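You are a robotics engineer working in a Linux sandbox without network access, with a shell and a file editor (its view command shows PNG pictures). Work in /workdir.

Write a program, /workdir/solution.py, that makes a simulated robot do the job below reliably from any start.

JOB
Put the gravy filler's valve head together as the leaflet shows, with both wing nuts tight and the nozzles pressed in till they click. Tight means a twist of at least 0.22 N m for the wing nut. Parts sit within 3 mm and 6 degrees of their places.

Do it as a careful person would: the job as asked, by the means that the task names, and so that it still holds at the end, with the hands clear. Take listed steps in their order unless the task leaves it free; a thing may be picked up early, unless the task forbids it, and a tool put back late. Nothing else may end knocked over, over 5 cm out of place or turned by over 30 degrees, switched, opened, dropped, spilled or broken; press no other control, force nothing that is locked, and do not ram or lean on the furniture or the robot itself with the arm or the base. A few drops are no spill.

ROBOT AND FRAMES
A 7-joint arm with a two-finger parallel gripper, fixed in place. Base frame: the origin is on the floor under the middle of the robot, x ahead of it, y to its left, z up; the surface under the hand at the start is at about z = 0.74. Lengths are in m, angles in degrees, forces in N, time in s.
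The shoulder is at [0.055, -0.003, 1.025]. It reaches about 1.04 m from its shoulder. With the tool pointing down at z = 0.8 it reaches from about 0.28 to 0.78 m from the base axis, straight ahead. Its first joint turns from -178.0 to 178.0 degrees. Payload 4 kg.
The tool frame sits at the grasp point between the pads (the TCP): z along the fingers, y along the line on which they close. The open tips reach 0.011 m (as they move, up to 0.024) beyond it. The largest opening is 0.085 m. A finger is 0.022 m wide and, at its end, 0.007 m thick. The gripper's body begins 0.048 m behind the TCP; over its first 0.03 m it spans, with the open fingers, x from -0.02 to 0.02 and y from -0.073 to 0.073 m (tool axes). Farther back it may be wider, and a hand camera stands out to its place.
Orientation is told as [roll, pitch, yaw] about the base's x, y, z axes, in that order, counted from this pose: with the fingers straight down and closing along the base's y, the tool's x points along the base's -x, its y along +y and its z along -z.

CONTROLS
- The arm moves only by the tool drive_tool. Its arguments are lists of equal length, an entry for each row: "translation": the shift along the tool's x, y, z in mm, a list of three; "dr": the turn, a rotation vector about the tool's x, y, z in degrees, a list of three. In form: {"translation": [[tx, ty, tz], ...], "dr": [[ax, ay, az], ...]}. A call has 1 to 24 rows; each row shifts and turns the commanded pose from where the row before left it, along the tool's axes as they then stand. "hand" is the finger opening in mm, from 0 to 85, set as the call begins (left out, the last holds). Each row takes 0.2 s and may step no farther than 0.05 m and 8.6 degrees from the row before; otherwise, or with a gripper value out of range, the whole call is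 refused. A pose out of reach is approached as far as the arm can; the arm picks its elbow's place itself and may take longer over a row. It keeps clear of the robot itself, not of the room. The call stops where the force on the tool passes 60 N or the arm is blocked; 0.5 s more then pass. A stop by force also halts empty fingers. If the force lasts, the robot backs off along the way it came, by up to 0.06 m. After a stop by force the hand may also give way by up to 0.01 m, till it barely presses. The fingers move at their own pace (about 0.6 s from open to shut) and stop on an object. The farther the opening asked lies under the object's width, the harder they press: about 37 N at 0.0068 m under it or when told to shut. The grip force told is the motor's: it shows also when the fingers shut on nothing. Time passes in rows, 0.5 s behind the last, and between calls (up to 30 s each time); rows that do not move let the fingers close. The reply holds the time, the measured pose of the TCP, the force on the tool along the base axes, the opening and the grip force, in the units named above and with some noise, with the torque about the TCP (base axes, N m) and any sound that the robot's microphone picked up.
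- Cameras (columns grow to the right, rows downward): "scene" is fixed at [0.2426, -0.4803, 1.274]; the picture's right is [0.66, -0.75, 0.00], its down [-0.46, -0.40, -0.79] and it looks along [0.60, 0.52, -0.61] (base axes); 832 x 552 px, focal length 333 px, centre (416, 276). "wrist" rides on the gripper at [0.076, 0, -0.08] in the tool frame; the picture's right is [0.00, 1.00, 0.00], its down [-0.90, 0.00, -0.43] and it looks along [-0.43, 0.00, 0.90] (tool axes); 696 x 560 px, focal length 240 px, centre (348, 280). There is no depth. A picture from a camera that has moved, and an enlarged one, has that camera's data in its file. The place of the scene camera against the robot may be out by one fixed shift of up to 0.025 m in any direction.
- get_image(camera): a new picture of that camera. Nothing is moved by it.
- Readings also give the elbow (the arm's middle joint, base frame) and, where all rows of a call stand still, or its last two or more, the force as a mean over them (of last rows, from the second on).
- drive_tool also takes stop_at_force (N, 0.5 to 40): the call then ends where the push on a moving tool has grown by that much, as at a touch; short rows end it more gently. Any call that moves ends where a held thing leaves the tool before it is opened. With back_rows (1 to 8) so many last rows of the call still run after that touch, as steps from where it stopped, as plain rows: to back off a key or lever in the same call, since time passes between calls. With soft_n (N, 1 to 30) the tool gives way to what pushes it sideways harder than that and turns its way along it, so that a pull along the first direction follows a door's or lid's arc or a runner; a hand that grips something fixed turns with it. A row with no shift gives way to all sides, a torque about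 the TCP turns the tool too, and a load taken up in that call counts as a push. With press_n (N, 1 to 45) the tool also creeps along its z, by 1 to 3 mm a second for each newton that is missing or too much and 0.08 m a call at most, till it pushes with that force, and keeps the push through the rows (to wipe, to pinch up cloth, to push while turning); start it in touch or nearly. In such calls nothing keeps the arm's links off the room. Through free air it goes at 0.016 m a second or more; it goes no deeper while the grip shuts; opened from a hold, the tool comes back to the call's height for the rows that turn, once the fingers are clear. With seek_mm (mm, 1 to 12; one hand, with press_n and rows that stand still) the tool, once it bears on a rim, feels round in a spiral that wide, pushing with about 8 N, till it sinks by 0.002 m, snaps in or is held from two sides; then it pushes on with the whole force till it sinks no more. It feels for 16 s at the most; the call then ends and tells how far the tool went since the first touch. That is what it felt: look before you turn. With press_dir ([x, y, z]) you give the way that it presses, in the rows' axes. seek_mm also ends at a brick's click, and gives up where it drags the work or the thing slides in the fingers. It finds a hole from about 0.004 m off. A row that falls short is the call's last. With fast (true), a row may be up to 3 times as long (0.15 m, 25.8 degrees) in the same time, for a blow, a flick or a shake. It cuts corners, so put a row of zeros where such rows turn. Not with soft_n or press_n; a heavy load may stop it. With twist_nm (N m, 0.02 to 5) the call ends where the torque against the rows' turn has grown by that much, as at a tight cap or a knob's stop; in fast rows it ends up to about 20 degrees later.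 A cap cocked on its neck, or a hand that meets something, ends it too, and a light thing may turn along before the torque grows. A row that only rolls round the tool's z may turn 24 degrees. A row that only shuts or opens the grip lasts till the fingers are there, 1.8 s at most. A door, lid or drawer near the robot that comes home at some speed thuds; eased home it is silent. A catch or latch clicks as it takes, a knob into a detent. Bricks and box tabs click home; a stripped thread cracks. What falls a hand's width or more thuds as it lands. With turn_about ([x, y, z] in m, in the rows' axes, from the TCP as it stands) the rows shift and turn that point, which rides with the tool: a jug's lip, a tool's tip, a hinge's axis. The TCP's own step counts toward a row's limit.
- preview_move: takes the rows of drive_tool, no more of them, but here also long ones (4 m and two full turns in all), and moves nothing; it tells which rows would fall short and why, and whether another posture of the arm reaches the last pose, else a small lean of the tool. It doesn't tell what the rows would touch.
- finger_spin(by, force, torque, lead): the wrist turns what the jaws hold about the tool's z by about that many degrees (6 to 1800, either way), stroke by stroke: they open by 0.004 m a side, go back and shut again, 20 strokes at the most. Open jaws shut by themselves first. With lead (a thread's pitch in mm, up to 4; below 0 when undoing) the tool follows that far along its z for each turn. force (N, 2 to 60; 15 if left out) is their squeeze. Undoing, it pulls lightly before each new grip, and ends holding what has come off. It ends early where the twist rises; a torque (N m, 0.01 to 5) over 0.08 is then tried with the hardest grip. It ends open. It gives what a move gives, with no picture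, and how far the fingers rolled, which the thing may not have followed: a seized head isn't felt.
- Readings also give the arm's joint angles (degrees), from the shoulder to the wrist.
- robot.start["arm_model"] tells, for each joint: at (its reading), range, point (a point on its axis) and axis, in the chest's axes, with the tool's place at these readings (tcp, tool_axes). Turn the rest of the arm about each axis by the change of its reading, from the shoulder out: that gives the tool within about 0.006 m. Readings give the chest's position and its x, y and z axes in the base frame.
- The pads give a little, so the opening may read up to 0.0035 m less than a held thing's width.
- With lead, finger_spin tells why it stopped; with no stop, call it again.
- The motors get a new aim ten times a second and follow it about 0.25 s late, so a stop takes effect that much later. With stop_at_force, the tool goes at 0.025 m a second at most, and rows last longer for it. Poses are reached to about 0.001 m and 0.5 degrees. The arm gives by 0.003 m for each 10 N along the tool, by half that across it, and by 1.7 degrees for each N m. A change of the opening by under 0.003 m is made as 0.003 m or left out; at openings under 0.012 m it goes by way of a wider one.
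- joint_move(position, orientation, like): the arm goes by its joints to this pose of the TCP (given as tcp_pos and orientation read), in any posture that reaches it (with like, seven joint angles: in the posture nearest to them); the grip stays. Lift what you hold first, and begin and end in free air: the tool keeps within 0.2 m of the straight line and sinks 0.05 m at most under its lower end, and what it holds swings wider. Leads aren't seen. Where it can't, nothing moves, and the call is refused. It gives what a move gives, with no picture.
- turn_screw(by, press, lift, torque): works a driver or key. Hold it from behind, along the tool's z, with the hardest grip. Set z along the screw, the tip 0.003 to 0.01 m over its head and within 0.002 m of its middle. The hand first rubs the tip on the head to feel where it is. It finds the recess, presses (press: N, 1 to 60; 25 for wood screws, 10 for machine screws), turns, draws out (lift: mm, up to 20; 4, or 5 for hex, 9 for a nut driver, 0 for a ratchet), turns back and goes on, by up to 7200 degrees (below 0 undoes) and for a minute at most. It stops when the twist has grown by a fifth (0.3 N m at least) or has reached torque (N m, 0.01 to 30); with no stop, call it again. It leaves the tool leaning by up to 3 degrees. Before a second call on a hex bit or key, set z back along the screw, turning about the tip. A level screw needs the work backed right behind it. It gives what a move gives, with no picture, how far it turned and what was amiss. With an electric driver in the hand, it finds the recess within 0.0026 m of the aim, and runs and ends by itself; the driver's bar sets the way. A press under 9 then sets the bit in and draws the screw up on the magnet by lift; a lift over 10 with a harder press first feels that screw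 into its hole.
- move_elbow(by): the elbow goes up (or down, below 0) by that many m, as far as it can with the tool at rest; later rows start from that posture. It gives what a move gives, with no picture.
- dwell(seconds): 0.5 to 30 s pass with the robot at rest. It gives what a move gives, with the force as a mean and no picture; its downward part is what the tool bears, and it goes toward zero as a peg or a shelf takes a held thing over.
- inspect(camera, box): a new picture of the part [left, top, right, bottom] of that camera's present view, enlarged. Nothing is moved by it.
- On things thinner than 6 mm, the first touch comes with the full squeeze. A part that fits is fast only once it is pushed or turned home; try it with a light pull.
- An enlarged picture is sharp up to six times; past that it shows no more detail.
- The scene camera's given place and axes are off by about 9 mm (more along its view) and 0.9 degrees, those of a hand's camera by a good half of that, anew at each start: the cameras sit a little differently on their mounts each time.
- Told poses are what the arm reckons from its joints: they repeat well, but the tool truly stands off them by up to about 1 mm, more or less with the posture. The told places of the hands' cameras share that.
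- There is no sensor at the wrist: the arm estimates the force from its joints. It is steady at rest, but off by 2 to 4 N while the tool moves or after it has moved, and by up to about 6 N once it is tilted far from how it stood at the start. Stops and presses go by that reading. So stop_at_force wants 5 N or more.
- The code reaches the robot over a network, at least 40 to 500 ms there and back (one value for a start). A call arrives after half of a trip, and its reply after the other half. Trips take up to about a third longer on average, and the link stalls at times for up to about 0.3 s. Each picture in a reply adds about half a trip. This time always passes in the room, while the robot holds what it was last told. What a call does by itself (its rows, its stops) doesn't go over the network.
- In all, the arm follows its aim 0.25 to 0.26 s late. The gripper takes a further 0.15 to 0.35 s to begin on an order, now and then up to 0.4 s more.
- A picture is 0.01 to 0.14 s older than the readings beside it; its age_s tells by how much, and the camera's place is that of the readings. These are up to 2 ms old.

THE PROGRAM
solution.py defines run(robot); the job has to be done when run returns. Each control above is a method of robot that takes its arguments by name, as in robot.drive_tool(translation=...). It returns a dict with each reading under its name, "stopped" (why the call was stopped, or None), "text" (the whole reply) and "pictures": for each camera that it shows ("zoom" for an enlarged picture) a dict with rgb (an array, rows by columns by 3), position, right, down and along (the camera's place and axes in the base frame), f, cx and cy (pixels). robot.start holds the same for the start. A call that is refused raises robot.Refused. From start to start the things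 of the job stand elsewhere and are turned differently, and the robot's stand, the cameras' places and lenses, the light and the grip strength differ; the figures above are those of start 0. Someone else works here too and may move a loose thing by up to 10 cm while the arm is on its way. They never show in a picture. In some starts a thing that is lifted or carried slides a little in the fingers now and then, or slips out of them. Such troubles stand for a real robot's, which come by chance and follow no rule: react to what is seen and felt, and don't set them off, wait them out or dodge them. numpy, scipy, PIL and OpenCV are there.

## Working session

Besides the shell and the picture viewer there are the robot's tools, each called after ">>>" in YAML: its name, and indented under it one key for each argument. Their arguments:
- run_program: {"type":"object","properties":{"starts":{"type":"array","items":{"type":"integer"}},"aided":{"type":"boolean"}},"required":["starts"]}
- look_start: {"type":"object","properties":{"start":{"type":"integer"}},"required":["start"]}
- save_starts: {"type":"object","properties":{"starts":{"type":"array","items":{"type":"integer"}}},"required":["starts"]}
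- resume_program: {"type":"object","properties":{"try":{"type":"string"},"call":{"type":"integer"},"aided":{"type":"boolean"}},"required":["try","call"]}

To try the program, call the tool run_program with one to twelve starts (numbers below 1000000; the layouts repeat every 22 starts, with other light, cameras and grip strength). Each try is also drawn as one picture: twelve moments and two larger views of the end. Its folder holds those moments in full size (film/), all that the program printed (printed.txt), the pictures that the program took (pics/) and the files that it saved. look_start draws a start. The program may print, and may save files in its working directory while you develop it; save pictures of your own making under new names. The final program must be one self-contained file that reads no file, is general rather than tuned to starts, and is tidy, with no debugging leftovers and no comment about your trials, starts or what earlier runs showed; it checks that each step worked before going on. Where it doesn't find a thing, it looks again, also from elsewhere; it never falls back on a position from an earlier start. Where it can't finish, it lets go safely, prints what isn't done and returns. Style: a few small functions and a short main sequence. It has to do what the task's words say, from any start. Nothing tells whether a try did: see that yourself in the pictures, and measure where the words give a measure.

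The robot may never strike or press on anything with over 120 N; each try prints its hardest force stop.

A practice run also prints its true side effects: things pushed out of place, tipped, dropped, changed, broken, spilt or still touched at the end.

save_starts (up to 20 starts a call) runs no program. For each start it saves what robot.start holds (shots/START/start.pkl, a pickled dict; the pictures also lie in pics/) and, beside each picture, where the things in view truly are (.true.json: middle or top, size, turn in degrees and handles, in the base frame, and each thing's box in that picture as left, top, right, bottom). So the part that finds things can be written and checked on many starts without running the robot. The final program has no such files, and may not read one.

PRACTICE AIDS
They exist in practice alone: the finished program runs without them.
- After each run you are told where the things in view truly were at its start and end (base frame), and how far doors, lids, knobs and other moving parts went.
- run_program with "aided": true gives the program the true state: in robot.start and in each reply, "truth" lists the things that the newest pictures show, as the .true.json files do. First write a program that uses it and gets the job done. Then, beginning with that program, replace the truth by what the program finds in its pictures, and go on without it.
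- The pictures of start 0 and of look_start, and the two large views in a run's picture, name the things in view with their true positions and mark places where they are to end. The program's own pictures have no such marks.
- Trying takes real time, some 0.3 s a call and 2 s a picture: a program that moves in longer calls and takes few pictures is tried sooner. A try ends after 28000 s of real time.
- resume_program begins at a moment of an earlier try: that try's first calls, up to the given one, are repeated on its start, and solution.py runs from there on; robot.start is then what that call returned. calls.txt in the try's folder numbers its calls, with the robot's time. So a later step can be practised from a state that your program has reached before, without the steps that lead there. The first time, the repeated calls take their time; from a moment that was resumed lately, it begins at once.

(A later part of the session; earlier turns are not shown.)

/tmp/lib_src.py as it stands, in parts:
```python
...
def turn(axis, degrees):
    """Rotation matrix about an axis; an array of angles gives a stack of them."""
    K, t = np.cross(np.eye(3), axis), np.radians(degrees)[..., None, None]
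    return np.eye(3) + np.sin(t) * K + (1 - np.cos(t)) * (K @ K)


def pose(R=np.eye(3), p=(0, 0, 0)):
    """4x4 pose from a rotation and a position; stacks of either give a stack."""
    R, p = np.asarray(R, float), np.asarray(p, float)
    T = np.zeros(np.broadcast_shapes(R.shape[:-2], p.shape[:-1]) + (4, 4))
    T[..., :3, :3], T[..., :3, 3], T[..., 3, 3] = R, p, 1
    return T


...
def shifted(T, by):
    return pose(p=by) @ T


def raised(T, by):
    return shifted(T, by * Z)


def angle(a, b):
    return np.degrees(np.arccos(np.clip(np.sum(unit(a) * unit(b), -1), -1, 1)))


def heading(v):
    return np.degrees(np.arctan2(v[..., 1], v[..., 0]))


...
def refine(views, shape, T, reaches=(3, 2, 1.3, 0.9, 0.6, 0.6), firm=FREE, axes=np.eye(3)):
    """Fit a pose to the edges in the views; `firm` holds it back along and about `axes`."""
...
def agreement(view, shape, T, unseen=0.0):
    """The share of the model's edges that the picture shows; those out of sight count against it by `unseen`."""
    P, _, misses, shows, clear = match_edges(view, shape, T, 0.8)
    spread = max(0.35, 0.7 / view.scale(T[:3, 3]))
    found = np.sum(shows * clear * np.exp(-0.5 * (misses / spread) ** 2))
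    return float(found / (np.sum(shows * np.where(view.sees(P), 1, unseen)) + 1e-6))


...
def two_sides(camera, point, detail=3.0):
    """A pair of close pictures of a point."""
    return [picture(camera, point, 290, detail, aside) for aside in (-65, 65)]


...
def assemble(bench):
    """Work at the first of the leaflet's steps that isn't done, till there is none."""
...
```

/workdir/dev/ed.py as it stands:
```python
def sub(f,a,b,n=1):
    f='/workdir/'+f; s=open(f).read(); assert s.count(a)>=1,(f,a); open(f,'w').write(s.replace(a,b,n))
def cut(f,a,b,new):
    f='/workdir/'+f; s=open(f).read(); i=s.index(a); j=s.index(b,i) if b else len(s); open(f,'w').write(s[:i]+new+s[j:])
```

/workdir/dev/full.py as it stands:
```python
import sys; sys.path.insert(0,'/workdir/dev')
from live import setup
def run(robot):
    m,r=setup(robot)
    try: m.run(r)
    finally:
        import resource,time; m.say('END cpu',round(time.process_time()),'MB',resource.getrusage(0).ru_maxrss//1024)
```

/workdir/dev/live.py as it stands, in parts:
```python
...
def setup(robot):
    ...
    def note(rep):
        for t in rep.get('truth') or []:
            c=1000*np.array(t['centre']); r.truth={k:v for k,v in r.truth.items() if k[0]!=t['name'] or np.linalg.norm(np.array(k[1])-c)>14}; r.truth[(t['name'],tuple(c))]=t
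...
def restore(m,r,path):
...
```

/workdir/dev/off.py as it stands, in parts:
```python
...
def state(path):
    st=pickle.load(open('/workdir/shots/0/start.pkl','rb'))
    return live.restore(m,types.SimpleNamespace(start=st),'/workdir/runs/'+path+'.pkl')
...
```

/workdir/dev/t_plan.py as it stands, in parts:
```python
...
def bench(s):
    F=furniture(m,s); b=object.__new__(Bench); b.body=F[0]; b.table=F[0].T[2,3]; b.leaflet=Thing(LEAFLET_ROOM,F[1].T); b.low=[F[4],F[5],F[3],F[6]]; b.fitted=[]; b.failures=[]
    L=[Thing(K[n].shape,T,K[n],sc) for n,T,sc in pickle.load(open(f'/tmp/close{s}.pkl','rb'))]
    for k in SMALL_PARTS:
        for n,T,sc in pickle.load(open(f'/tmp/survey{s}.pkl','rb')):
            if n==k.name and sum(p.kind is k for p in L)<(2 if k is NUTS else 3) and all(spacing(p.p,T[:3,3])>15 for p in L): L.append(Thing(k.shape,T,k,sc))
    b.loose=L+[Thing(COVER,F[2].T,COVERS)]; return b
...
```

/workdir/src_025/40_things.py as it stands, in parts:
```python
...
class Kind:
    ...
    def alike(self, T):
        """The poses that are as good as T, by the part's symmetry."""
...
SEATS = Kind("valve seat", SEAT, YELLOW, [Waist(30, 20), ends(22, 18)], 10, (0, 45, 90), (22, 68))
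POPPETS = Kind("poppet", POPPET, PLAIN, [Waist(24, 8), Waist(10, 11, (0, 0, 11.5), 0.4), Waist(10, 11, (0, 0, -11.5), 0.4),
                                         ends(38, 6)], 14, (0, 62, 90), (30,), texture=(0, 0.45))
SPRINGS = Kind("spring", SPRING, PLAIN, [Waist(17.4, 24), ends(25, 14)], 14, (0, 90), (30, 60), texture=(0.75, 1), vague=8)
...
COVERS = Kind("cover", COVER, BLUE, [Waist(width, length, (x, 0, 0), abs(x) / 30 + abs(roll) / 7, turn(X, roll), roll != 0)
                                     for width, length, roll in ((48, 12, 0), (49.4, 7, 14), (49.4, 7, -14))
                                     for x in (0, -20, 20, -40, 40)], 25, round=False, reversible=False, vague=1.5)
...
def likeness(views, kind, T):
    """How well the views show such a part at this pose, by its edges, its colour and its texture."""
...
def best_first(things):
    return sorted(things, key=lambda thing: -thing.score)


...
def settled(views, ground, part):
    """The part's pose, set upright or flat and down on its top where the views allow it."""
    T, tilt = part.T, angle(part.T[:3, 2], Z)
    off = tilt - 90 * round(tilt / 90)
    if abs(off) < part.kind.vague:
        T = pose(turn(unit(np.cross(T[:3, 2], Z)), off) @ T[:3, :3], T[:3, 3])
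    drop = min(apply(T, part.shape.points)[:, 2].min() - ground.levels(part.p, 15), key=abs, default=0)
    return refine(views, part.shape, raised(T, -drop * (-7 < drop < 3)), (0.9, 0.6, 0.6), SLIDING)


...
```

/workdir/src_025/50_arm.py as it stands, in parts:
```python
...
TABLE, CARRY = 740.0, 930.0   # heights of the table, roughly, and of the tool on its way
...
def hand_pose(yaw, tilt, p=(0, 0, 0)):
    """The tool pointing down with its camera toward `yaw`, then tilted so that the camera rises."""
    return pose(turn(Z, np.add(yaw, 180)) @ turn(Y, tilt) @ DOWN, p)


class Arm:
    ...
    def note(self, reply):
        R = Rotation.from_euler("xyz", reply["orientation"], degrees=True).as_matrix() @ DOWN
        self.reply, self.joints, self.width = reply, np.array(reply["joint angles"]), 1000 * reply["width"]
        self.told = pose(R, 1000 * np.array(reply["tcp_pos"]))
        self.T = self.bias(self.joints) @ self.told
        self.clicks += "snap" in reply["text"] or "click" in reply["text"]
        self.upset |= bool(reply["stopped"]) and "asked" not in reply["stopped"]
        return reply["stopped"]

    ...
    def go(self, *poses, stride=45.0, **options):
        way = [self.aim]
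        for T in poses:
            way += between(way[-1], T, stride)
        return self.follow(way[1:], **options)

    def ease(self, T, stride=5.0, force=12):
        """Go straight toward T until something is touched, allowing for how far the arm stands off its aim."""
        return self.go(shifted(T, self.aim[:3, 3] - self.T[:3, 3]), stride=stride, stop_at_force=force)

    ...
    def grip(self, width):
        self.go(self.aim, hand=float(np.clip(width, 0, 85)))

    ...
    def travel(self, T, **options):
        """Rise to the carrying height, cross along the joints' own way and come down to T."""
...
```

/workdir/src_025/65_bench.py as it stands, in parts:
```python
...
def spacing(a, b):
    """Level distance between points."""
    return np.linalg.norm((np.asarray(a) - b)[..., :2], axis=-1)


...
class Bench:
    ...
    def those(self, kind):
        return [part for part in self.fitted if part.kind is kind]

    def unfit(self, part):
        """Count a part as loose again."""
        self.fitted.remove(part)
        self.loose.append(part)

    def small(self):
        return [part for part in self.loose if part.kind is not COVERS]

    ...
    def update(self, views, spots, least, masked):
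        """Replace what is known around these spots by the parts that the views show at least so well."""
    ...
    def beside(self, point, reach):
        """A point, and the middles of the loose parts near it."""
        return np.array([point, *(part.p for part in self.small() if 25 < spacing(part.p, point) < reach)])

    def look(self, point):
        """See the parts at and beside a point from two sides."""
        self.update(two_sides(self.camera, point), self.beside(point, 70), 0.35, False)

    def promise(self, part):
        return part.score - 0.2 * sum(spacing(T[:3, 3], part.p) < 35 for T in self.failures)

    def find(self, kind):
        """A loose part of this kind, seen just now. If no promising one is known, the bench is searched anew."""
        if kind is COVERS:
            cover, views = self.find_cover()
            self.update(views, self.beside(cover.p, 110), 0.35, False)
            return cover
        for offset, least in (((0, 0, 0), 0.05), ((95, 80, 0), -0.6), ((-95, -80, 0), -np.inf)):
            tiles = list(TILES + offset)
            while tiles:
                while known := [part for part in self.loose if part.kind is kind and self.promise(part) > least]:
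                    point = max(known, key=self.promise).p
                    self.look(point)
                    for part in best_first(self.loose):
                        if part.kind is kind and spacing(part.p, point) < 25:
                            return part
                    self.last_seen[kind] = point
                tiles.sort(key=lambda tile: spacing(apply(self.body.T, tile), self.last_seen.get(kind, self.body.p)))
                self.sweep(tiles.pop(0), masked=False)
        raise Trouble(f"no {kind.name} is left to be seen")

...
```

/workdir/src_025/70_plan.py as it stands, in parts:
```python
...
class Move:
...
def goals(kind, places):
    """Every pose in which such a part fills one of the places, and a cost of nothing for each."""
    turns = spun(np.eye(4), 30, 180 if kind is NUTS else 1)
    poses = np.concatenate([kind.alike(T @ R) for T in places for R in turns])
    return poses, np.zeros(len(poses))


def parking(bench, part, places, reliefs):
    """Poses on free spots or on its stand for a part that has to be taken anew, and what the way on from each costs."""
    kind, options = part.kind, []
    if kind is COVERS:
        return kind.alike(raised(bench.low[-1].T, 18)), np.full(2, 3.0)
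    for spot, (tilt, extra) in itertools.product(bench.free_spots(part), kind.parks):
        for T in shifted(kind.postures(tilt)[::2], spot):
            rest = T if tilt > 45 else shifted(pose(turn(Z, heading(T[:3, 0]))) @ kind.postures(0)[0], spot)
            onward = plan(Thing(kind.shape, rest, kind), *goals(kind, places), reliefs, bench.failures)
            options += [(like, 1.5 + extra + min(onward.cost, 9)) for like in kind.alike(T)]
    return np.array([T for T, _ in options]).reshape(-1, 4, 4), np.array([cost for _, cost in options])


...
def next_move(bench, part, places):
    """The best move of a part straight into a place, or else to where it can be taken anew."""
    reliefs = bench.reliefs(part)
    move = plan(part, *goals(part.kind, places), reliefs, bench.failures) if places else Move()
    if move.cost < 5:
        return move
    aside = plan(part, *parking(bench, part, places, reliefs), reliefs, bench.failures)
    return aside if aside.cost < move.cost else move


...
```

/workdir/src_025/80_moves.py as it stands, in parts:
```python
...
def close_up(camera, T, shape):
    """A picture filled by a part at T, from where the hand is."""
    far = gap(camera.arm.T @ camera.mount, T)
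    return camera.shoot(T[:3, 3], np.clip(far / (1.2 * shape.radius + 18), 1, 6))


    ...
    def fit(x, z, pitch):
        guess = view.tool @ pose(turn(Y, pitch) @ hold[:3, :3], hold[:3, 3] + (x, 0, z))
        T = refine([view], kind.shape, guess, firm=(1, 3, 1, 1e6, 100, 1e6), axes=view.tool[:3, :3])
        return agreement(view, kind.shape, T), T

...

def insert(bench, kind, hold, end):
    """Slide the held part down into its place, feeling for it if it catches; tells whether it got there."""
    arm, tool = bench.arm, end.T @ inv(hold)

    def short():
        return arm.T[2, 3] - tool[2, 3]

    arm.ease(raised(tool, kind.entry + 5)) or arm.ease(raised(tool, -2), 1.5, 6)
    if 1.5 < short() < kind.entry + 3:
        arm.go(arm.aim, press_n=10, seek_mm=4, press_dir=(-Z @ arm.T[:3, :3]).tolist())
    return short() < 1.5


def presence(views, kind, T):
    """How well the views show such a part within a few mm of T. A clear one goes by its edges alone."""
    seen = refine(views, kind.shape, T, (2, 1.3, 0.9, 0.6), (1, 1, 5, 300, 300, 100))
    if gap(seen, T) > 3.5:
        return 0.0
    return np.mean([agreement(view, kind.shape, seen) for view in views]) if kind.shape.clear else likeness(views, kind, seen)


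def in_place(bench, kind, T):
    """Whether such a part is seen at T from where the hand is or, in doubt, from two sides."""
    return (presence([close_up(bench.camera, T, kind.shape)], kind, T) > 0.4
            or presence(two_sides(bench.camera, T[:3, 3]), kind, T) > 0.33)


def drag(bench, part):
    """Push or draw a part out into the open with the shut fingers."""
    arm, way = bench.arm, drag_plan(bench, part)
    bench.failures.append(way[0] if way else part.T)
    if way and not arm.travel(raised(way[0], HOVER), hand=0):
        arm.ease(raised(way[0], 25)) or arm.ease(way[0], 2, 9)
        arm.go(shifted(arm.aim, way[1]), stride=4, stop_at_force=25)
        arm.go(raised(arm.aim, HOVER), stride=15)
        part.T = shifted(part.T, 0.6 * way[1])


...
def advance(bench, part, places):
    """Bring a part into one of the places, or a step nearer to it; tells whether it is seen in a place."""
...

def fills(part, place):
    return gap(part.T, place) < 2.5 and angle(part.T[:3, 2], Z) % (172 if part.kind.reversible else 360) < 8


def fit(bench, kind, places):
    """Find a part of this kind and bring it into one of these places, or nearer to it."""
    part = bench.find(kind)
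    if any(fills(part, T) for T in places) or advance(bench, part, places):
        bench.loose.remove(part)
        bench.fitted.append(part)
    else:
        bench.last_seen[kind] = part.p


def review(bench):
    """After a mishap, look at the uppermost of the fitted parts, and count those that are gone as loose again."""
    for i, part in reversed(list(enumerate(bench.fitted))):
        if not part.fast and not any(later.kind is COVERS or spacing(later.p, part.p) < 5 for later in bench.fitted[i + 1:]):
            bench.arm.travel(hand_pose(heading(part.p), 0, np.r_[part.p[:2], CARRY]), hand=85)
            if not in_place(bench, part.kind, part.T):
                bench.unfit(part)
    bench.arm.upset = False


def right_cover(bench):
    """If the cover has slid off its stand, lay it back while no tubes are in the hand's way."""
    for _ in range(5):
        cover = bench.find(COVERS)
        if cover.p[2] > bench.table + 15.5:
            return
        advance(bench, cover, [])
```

View /workdir/pics/m1.png

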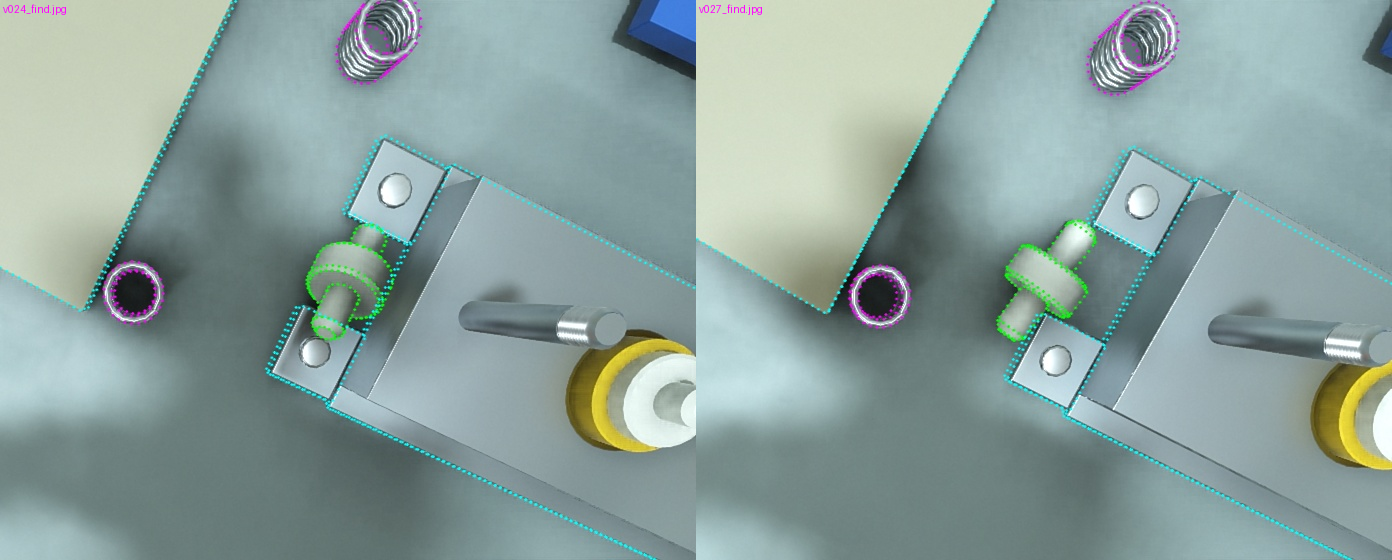

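```bash
cd /workdir && cat > /tmp/e3.py <<'EOF'
exec(open('/workdir/dev/ed.py').read())
cut('src/80_moves.py','def insert(','def drag(','''def insert(bench, kind, hold, end):
    """Slide the held part down into its place, feeling for it if it catches; tells whether it is well in."""
    arm, tool, near = bench.arm, end.T @ inv(hold), min(kind.entry / 3, 4)

    def short():
        return arm.T[2, 3] - tool[2, 3]

    arm.ease(raised(tool, kind.entry + 5)) or arm.ease(raised(tool, -2), 1.5, 6)
    if near < short() < kind.entry + 3:
        arm.go(arm.aim, press_n=10, seek_mm=4, press_dir=(-Z @ arm.T[:3, :3]).tolist())
    if short() <= near:
        return True
    arm.go(raised(tool, short()))   # back over the middle, or it would draw the part under it out too
    return False


def fills(kind, T, place):
    """Whether such a part at T sits in a place, with the play that it has there."""
    tilt = angle(T[:3, 2], Z)
    return gap(T, place) < 3.5 and (min(tilt, 180 - tilt) if kind.reversible else tilt) < 7 + kind.vague


def presence(views, kind, place):
    """How well the views show such a part in a place. A clear one goes by its edges alone."""
    T = refine(views, kind.shape, place, (4, 3, 2, 1.3, 0.9, 0.6), (0.1, 0.1, 1, 10, 10, 100))
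    score = np.mean([agreement(view, kind.shape, T) for view in views]) if kind.shape.clear else likeness(views, kind, T)
    return score * fills(kind, T, place)


def in_place(bench, kind, place):
    """Whether such a part is seen in a place from where the hand is or, in doubt, from two sides."""
    return (presence([close_up(bench.camera, place, kind.shape)], kind, place) > 0.45
            or presence(two_sides(bench.camera, place[:3, 3]), kind, place) > 0.35)


''')
cut('src/80_moves.py','def fills(part, place)','def fit(bench','')
sub('src/80_moves.py','if any(fills(part, T) for T in places) or','if any(fills(kind, part.T, place) for place in places) or')
cut('src/80_moves.py','def review(bench)','def right_cover','''def buried(bench, part):
    """Whether a later part or the cover, even a loose one, lies over a fitted part."""
    later = bench.fitted[bench.fitted.index(part) + 1:]
    return (any(spacing(other.p, part.p) < 5 for other in later)
            or any(other.kind is COVERS and spacing(other.p, bench.body.p) < 40 for other in later + bench.loose))


def review(bench):
    """After a mishap, check the fitted parts from the top down. One that stands askew is laid aside, to see the next."""
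    for part in bench.fitted[::-1]:
        if not part.fast and not buried(bench, part):
            bench.arm.travel(hand_pose(heading(part.p), 0, np.r_[part.p[:2], CARRY]), hand=85)
            if not in_place(bench, part.kind, part.T):
                bench.unfit(part)
                if askew := bench.look_for(part.kind, part.p):
                    advance(bench, askew, [])
    bench.arm.upset = False


''')
cut('src/65_bench.py','    def look(self','    def promise','''    def look_for(self, kind, point):
        """See the parts at and beside a point from two sides; gives the one of this kind that is there, or None."""
        self.update(two_sides(self.camera, point), self.beside(point, 70), 0.35, False)
        return next((part for part in self.small() if part.kind is kind and spacing(part.p, point) < 25), None)

''')
sub('src/65_bench.py','''                    self.look(point)
                    for part in best_first(self.loose):
                        if part.kind is kind and spacing(part.p, point) < 25:
                            return part
''','''                    if part := self.look_for(kind, point):
                        return part
''')
sub('src/70_plan.py','poses = np.concatenate([kind.alike(T @ R) for T in places for R in turns])','poses = np.reshape([kind.alike(T @ R) for T in places for R in turns], (-1, 4, 4))')
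sub('src/70_plan.py','reliefs, bench.failures) if places else Move()','reliefs, bench.failures)')
sub('src/40_things.py','(-7 < drop < 3)','(abs(drop) < 3.2)')
sub('src/50_arm.py','''self.upset |= bool(reply["stopped"]) and "asked" not in reply["stopped"]''','''self.upset |= bool(reply["stopped"]) and not any(word in reply["stopped"] for word in ("asked", "sank"))''')
EOF
python /tmp/e3.py; cat > /tmp/t_e.py <<'EOF'
import sys; sys.path.insert(0,'/workdir/dev')
from off import *
b=state('025_start65/state402')
for kind in (SPRINGS,POPPETS,SEATS):
    p=b.those(kind)[1]; b.unfit(p); p.T=shifted(p.T@pose(turn(X,10)),(-3,4,2)); t=time.time(); mv=next_move(b,p,[]); print(kind.name,mv.cost,mv.end.T[:3,3],mv.grip.waist.width,mv.start.opening,time.time()-t); p.T=mv.end.T
c=[p for p in b.loose if p.kind is COVERS][0]; t=time.time(); print(next_move(b,c,[]).cost,time.time()-t)
EOF
python /tmp/t_e.py; grep -h 'stopped in' runs/02[345]_start*/trace.txt | sed 's/.*stopped in row [0-9]*: //' | cut -c1-90 | sort | uniq -c; cat dev/rec.py
```

```text
spring 11.22900154291867 [440.51 309.4  752.67] 17.4 29.4 2.678524971008301
poppet 11.633660130718955 [ 399.96 -370.57  759.27] 10 22 3.9643771648406982
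valve seat 11.940703304983534 [400.58 389.43 751.27] 30 42 2.8711907863616943
3.5008977039390508 4.487149000167847
     59 it sank and bears again, or is held from two sides; the commanded pose is now the measured
    408 the force on the tool changed by as much as was asked; the commanded pose now lies on the 
     28 the held thing left the tool; the commanded pose is now the measured one
    123 the torque grew by the amount asked; the commanded pose is now the measured one
import time,pickle,sys
import numpy as np
class Rec:
    "robot proxy: logs every call to trace.txt"
    def __init__(s,r): s._r=r; s.start=r.start; s.Refused=r.Refused; s.f=open('trace.txt','w'); s.n=0; s.t0=time.time()
    def __getattr__(s,k):
        fn=getattr(s._r,k)
        def call(**kw):
            s.n+=1; r=fn(**kw)
            a={x:(len(y) if x=='translation' else np.round(y,2).tolist() if not isinstance(y,str) else y) for x,y in kw.items() if x!='dr'}
            if 'tcp_pos' in r:
                extra=[l for l in r['text'].split('\n') if l.split(':')[0] not in ('time_s','tcp_pos','orientation','contact_force','wrist_torque','width','gripper_force','joint angles','elbow','chest position','chest axes','mean force',"joints allow a turn about the tool's z of",'') and len(l)<300]
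                s.f.write(f"{s.n} w{time.time()-s.t0:.0f} t{r['time_s']:.0f} {k} {a} p{np.round(1000*np.array(r['tcp_pos']),1).tolist()} o{r['orientation']} F{r['contact_force']} M{r['wrist_torque']} w{r['width']*1000:.1f} g{r['gripper_force']} q{np.round(r['joint angles']).astype(int).tolist()} {' | '.join(extra)}\n")
            else: s.f.write(f"{s.n} w{time.time()-s.t0:.0f} {k} {a} {r.get('text','')[:200] if k=='preview_move' else ''}\n")
            s.f.flush(); return r
        return call
```

```bash
cd /workdir && cat > solution.py <<'EOF'
import sys; sys.path.insert(0,'/workdir/dev')
from live import setup,restore
def run(robot):
    m,r=setup(robot); b=restore(m,r,'/workdir/runs/025_start65/state402.pkl'); b.arm.note(robot.start); b.arm.aim=b.arm.T
    t=min(b.loose,key=lambda p:m.spacing(p.p,(548,-256,0))); t.T=m.pose(p=(440,310,765))
    m.review(b); m.LEAFLET_STEPS[:]=m.LEAFLET_STEPS[:4]; m.assemble(b)
EOF
```

```text
(no output)
```

>>> resume_program:
  try: "025_start65"
  call: 432
  aided: true

```text
start 65: the program ran to its end; ended at 1117 s after 98 calls; force stops 0; side effects: none; picture: runs/026_start65/film.png
truly, at the start (base frame, m): valve seat middle [0.776, 0.352, 0.751], turned 161.0 degrees; valve seat middle [0.528, 0.205, 0.757], turned 177.0 degrees; valve seat middle [0.473, 0.319, 0.751], turned 118.0 degrees; poppet middle [0.484, 0.523, 0.759], turned -50.0 degrees; poppet middle [0.757, 0.082, 0.759], turned -173.0 degrees; poppet middle [0.477, 0.214, 0.759], turned 130.0 degrees; spring middle [0.796, 0.414, 0.753], turned 23.0 degrees; spring middle [0.671, 0.44, 0.771], turned 102.0 degrees; spring middle [0.487, 0.386, 0.753], turned 42.0 degrees; sight tube middle [0.548, -0.255, 0.783], turned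 88.0 degrees; sight tube middle [0.474, -0.274, 0.765], turned -83.0 degrees; sight tube middle [0.551, -0.395, 0.765], turned -116.0 degrees; head cover middle [0.67, 0.068, 0.758], turned -99.0 degrees; wing nut middle [0.656, -0.385, 0.749], turned -122.0 degrees; wing nut middle [0.483, -0.098, 0.752], turned 85.0 degrees; nozzle middle [0.836, -0.263, 0.752], turned 73.0 degrees
truly, at the end (base frame, m): valve seat middle [0.55, 0.106, 0.781], turned -103.0 degrees; valve seat middle [0.55, -0.006, 0.781], turned -148.0 degrees; valve seat middle [0.55, 0.05, 0.781], turned -67.0 degrees; poppet middle [0.551, -0.006, 0.797], turned -155.0 degrees; poppet middle [0.55, 0.05, 0.797], turned 43.0 degrees; poppet middle [0.55, 0.107, 0.797], turned -64.0 degrees; spring middle [0.551, 0.049, 0.815], turned 119.0 degrees; spring middle [0.551, -0.005, 0.815], turned 162.0 degrees; spring middle [0.549, 0.108, 0.815], turned -137.0 degrees; sight tube middle [0.55, 0.05, 0.805], turned 11.0 degrees; sight tube middle [0.55, 0.107, 0.805], turned 157.0 degrees; sight tube middle [0.551, -0.006, 0.805], turned 95.0 degrees; head cover middle [0.67, 0.068, 0.758], turned -99.0 degrees; wing nut middle [0.656, -0.385, 0.749], turned -122.0 degrees; wing nut middle [0.483, -0.098, 0.752], turned 85.0 degrees; nozzle middle [0.836, -0.263, 0.752], turned 73.0 degrees
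```

```bash
cd /workdir; cut -c1-170 runs/026_start65/log.txt | grep -v 'scores first'
```

```text
c4  placed 1 sig score 0.54 [0.0, 1.1, -0.1] true[-0.3, 1.7, 0.2] t0
c7  placed 1 spr score 0.78 [0.5, 1.0, -0.1] true[0.7, 1.7, 0.1] t0
c10  placed 1 spr score 0.52 [0.9, 1.7, -0.0] true[-6.3, 6.7, 2.1] t10
c10  REVIEWED 10
c16 FIND sight tube [441.0, 309.0, 765.0] t 0 s 0.86 true[-0.8, 0.5, 0.2] t0 2s
c16  plan w 40 tilts 0 0 open 52 52 cost 0.38 0.0 to [550.0, 49.0, 805.0] 0 0s
c24  take True agree 0.63 moved [0.02, -0.07, -0.01] w 39.2
c28  hand True agree 0.52 d [-0.1, 0.1, -0.3] pitch -0.0 true [-0.0, 0.2, -0.0]
c30  insert False [-0.7, 0.5, 47.9] [0.5, 2.6, 0.7] 
c37  set down True
c41  placed 1 sig score 0.55 [0.2, 1.4, -0.1] true[-0.3, 1.7, 0.2] t0
c44  placed 1 spr score 0.79 [0.6, 0.9, -0.0] true[0.7, 1.7, 0.1] t0
c47  placed 1 spr score 0.69 [-0.1, -1.2, -0.0] true[0.7, -0.3, 0.1] t0
c47  REVIEWED 10
c53 FIND sight tube [440.0, 310.0, 765.0] t 0 s 0.85 true[-0.1, 0.3, 0.2] t0 1s
c53  plan w 40 tilts 0 0 open 52 52 cost 0.38 0.0 to [550.0, 49.0, 805.0] 0 0s
c61  take True agree 0.63 moved [-0.1, 0.09, 0.01] w 39.2
c65  hand True agree 0.54 d [0.1, 0.1, -0.1] pitch -0.3 true [0.7, -0.3, 0.1]
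c67  insert True [-0.2, 0.2, 0.0] [-1.8, 1.2, 5.4] 
c72  placed 1 sig score 0.63 [0.2, -0.3, -0.0] true[-0.3, 0.7, 0.2] t0
c78 FIND sight tube [551.0, -396.0, 765.0] t 0 s 0.85 true[-0.1, 0.8, 0.2] t0 5s
c78  plan w 40 tilts 0 0 open 52 52 cost 0.38 0.0 to [550.0, -7.0, 805.0] 0 0s
c86  take True agree 0.76 moved [0.04, 0.04, 0.01] w 39.6
c91  hand True agree 0.52 d [0.4, 0.1, 0.1] pitch -0.4 true [0.9, -0.1, 0.2]
c93  insert True [0.7, 0.5, 0.1] [-1.3, 1.2, 3.7] 
c98  placed 1 sig score 0.63 [1.1, 0.2, -0.1] true[0.7, 0.7, 0.2] t0
```

```bash
cd /workdir && cat > /tmp/e4.py <<'EOF'
exec(open('/workdir/dev/ed.py').read())
sub('src/80_moves.py','kind, place) > 0.45','kind, place) > 0.55')
EOF
python /tmp/e4.py; ls src; head -5 src/10_geometry.py; cat src/*.py > /tmp/all.py; python - <<'EOF'
import ast,collections,re
s=open('/tmp/all.py').read(); t=ast.parse(s)
c=collections.Counter(re.findall(r'[A-Za-z_]\w*',s))
for n in ast.walk(t):
    if isinstance(n,(ast.FunctionDef,ast.ClassDef)) and c[n.name]<2: print('unused',n.name)
    if isinstance(n,ast.Name) and isinstance(n.ctx,ast.Store) and c[n.id]<2: print('unused var',n.id)
    if isinstance(n,ast.Attribute) and isinstance(n.ctx,ast.Store) and c[n.attr]<2: print('unused attr',n.attr)
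    if isinstance(n,ast.FunctionDef):
        names={x.id for x in ast.walk(n) if isinstance(x,ast.Name) and isinstance(x.ctx,ast.Load)}
        for a in n.args.args:
            if a.arg not in names and a.arg!='self': print('unused arg',n.name,a.arg)
        for x in ast.walk(n):
            if isinstance(x,ast.Name) and isinstance(x.ctx,ast.Store) and x.id not in names and x.id!='_': print('unused local',n.name,x.id)
        if n.end_lineno-n.lineno>24: print('long',n.name,n.end_lineno-n.lineno)
print(len(s.splitlines()),sum(len(l)>120 for l in s.splitlines()),max(map(len,s.splitlines())))
EOF
```

```text
10_geometry.py
20_shapes.py
25_parts.py
30_vision.py
35_search.py
40_things.py
50_arm.py
52_hand.py
60_body.py
65_bench.py
70_plan.py
80_moves.py
85_nuts.py
90_main.py
import collections
import functools
import itertools
import operator
from dataclasses import dataclass, field
long drag_plan 26
unused run
unused arg limbs eyes
unused arg limbs eyes
1718 18 131
```

```bash
cd /workdir && python - <<'EOF'
s=open('src/10_geometry.py').read()
open('src/10_geometry.py','w').write('''"""Put the gravy filler's valve head together.

The wrist camera finds the body and the loose parts by fitting the edges of their shapes. Each part is
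taken, looked at in the hand, put in and seen in its place, in the leaflet's order; then the wing nuts
are turned tight and the nozzles pressed home. Lengths are in mm, angles in degrees; poses are 4x4
matrices in the base frame.
"""
'''+s)
EOF
rm -rf src_025pre; cp -r src src_027; cp dev/full.py solution.py; df -h /workdir | tail -1; du -sh runs
```

```text
/dev/vda        252G  7.8G   74G  10% /
6.2G	runs
```

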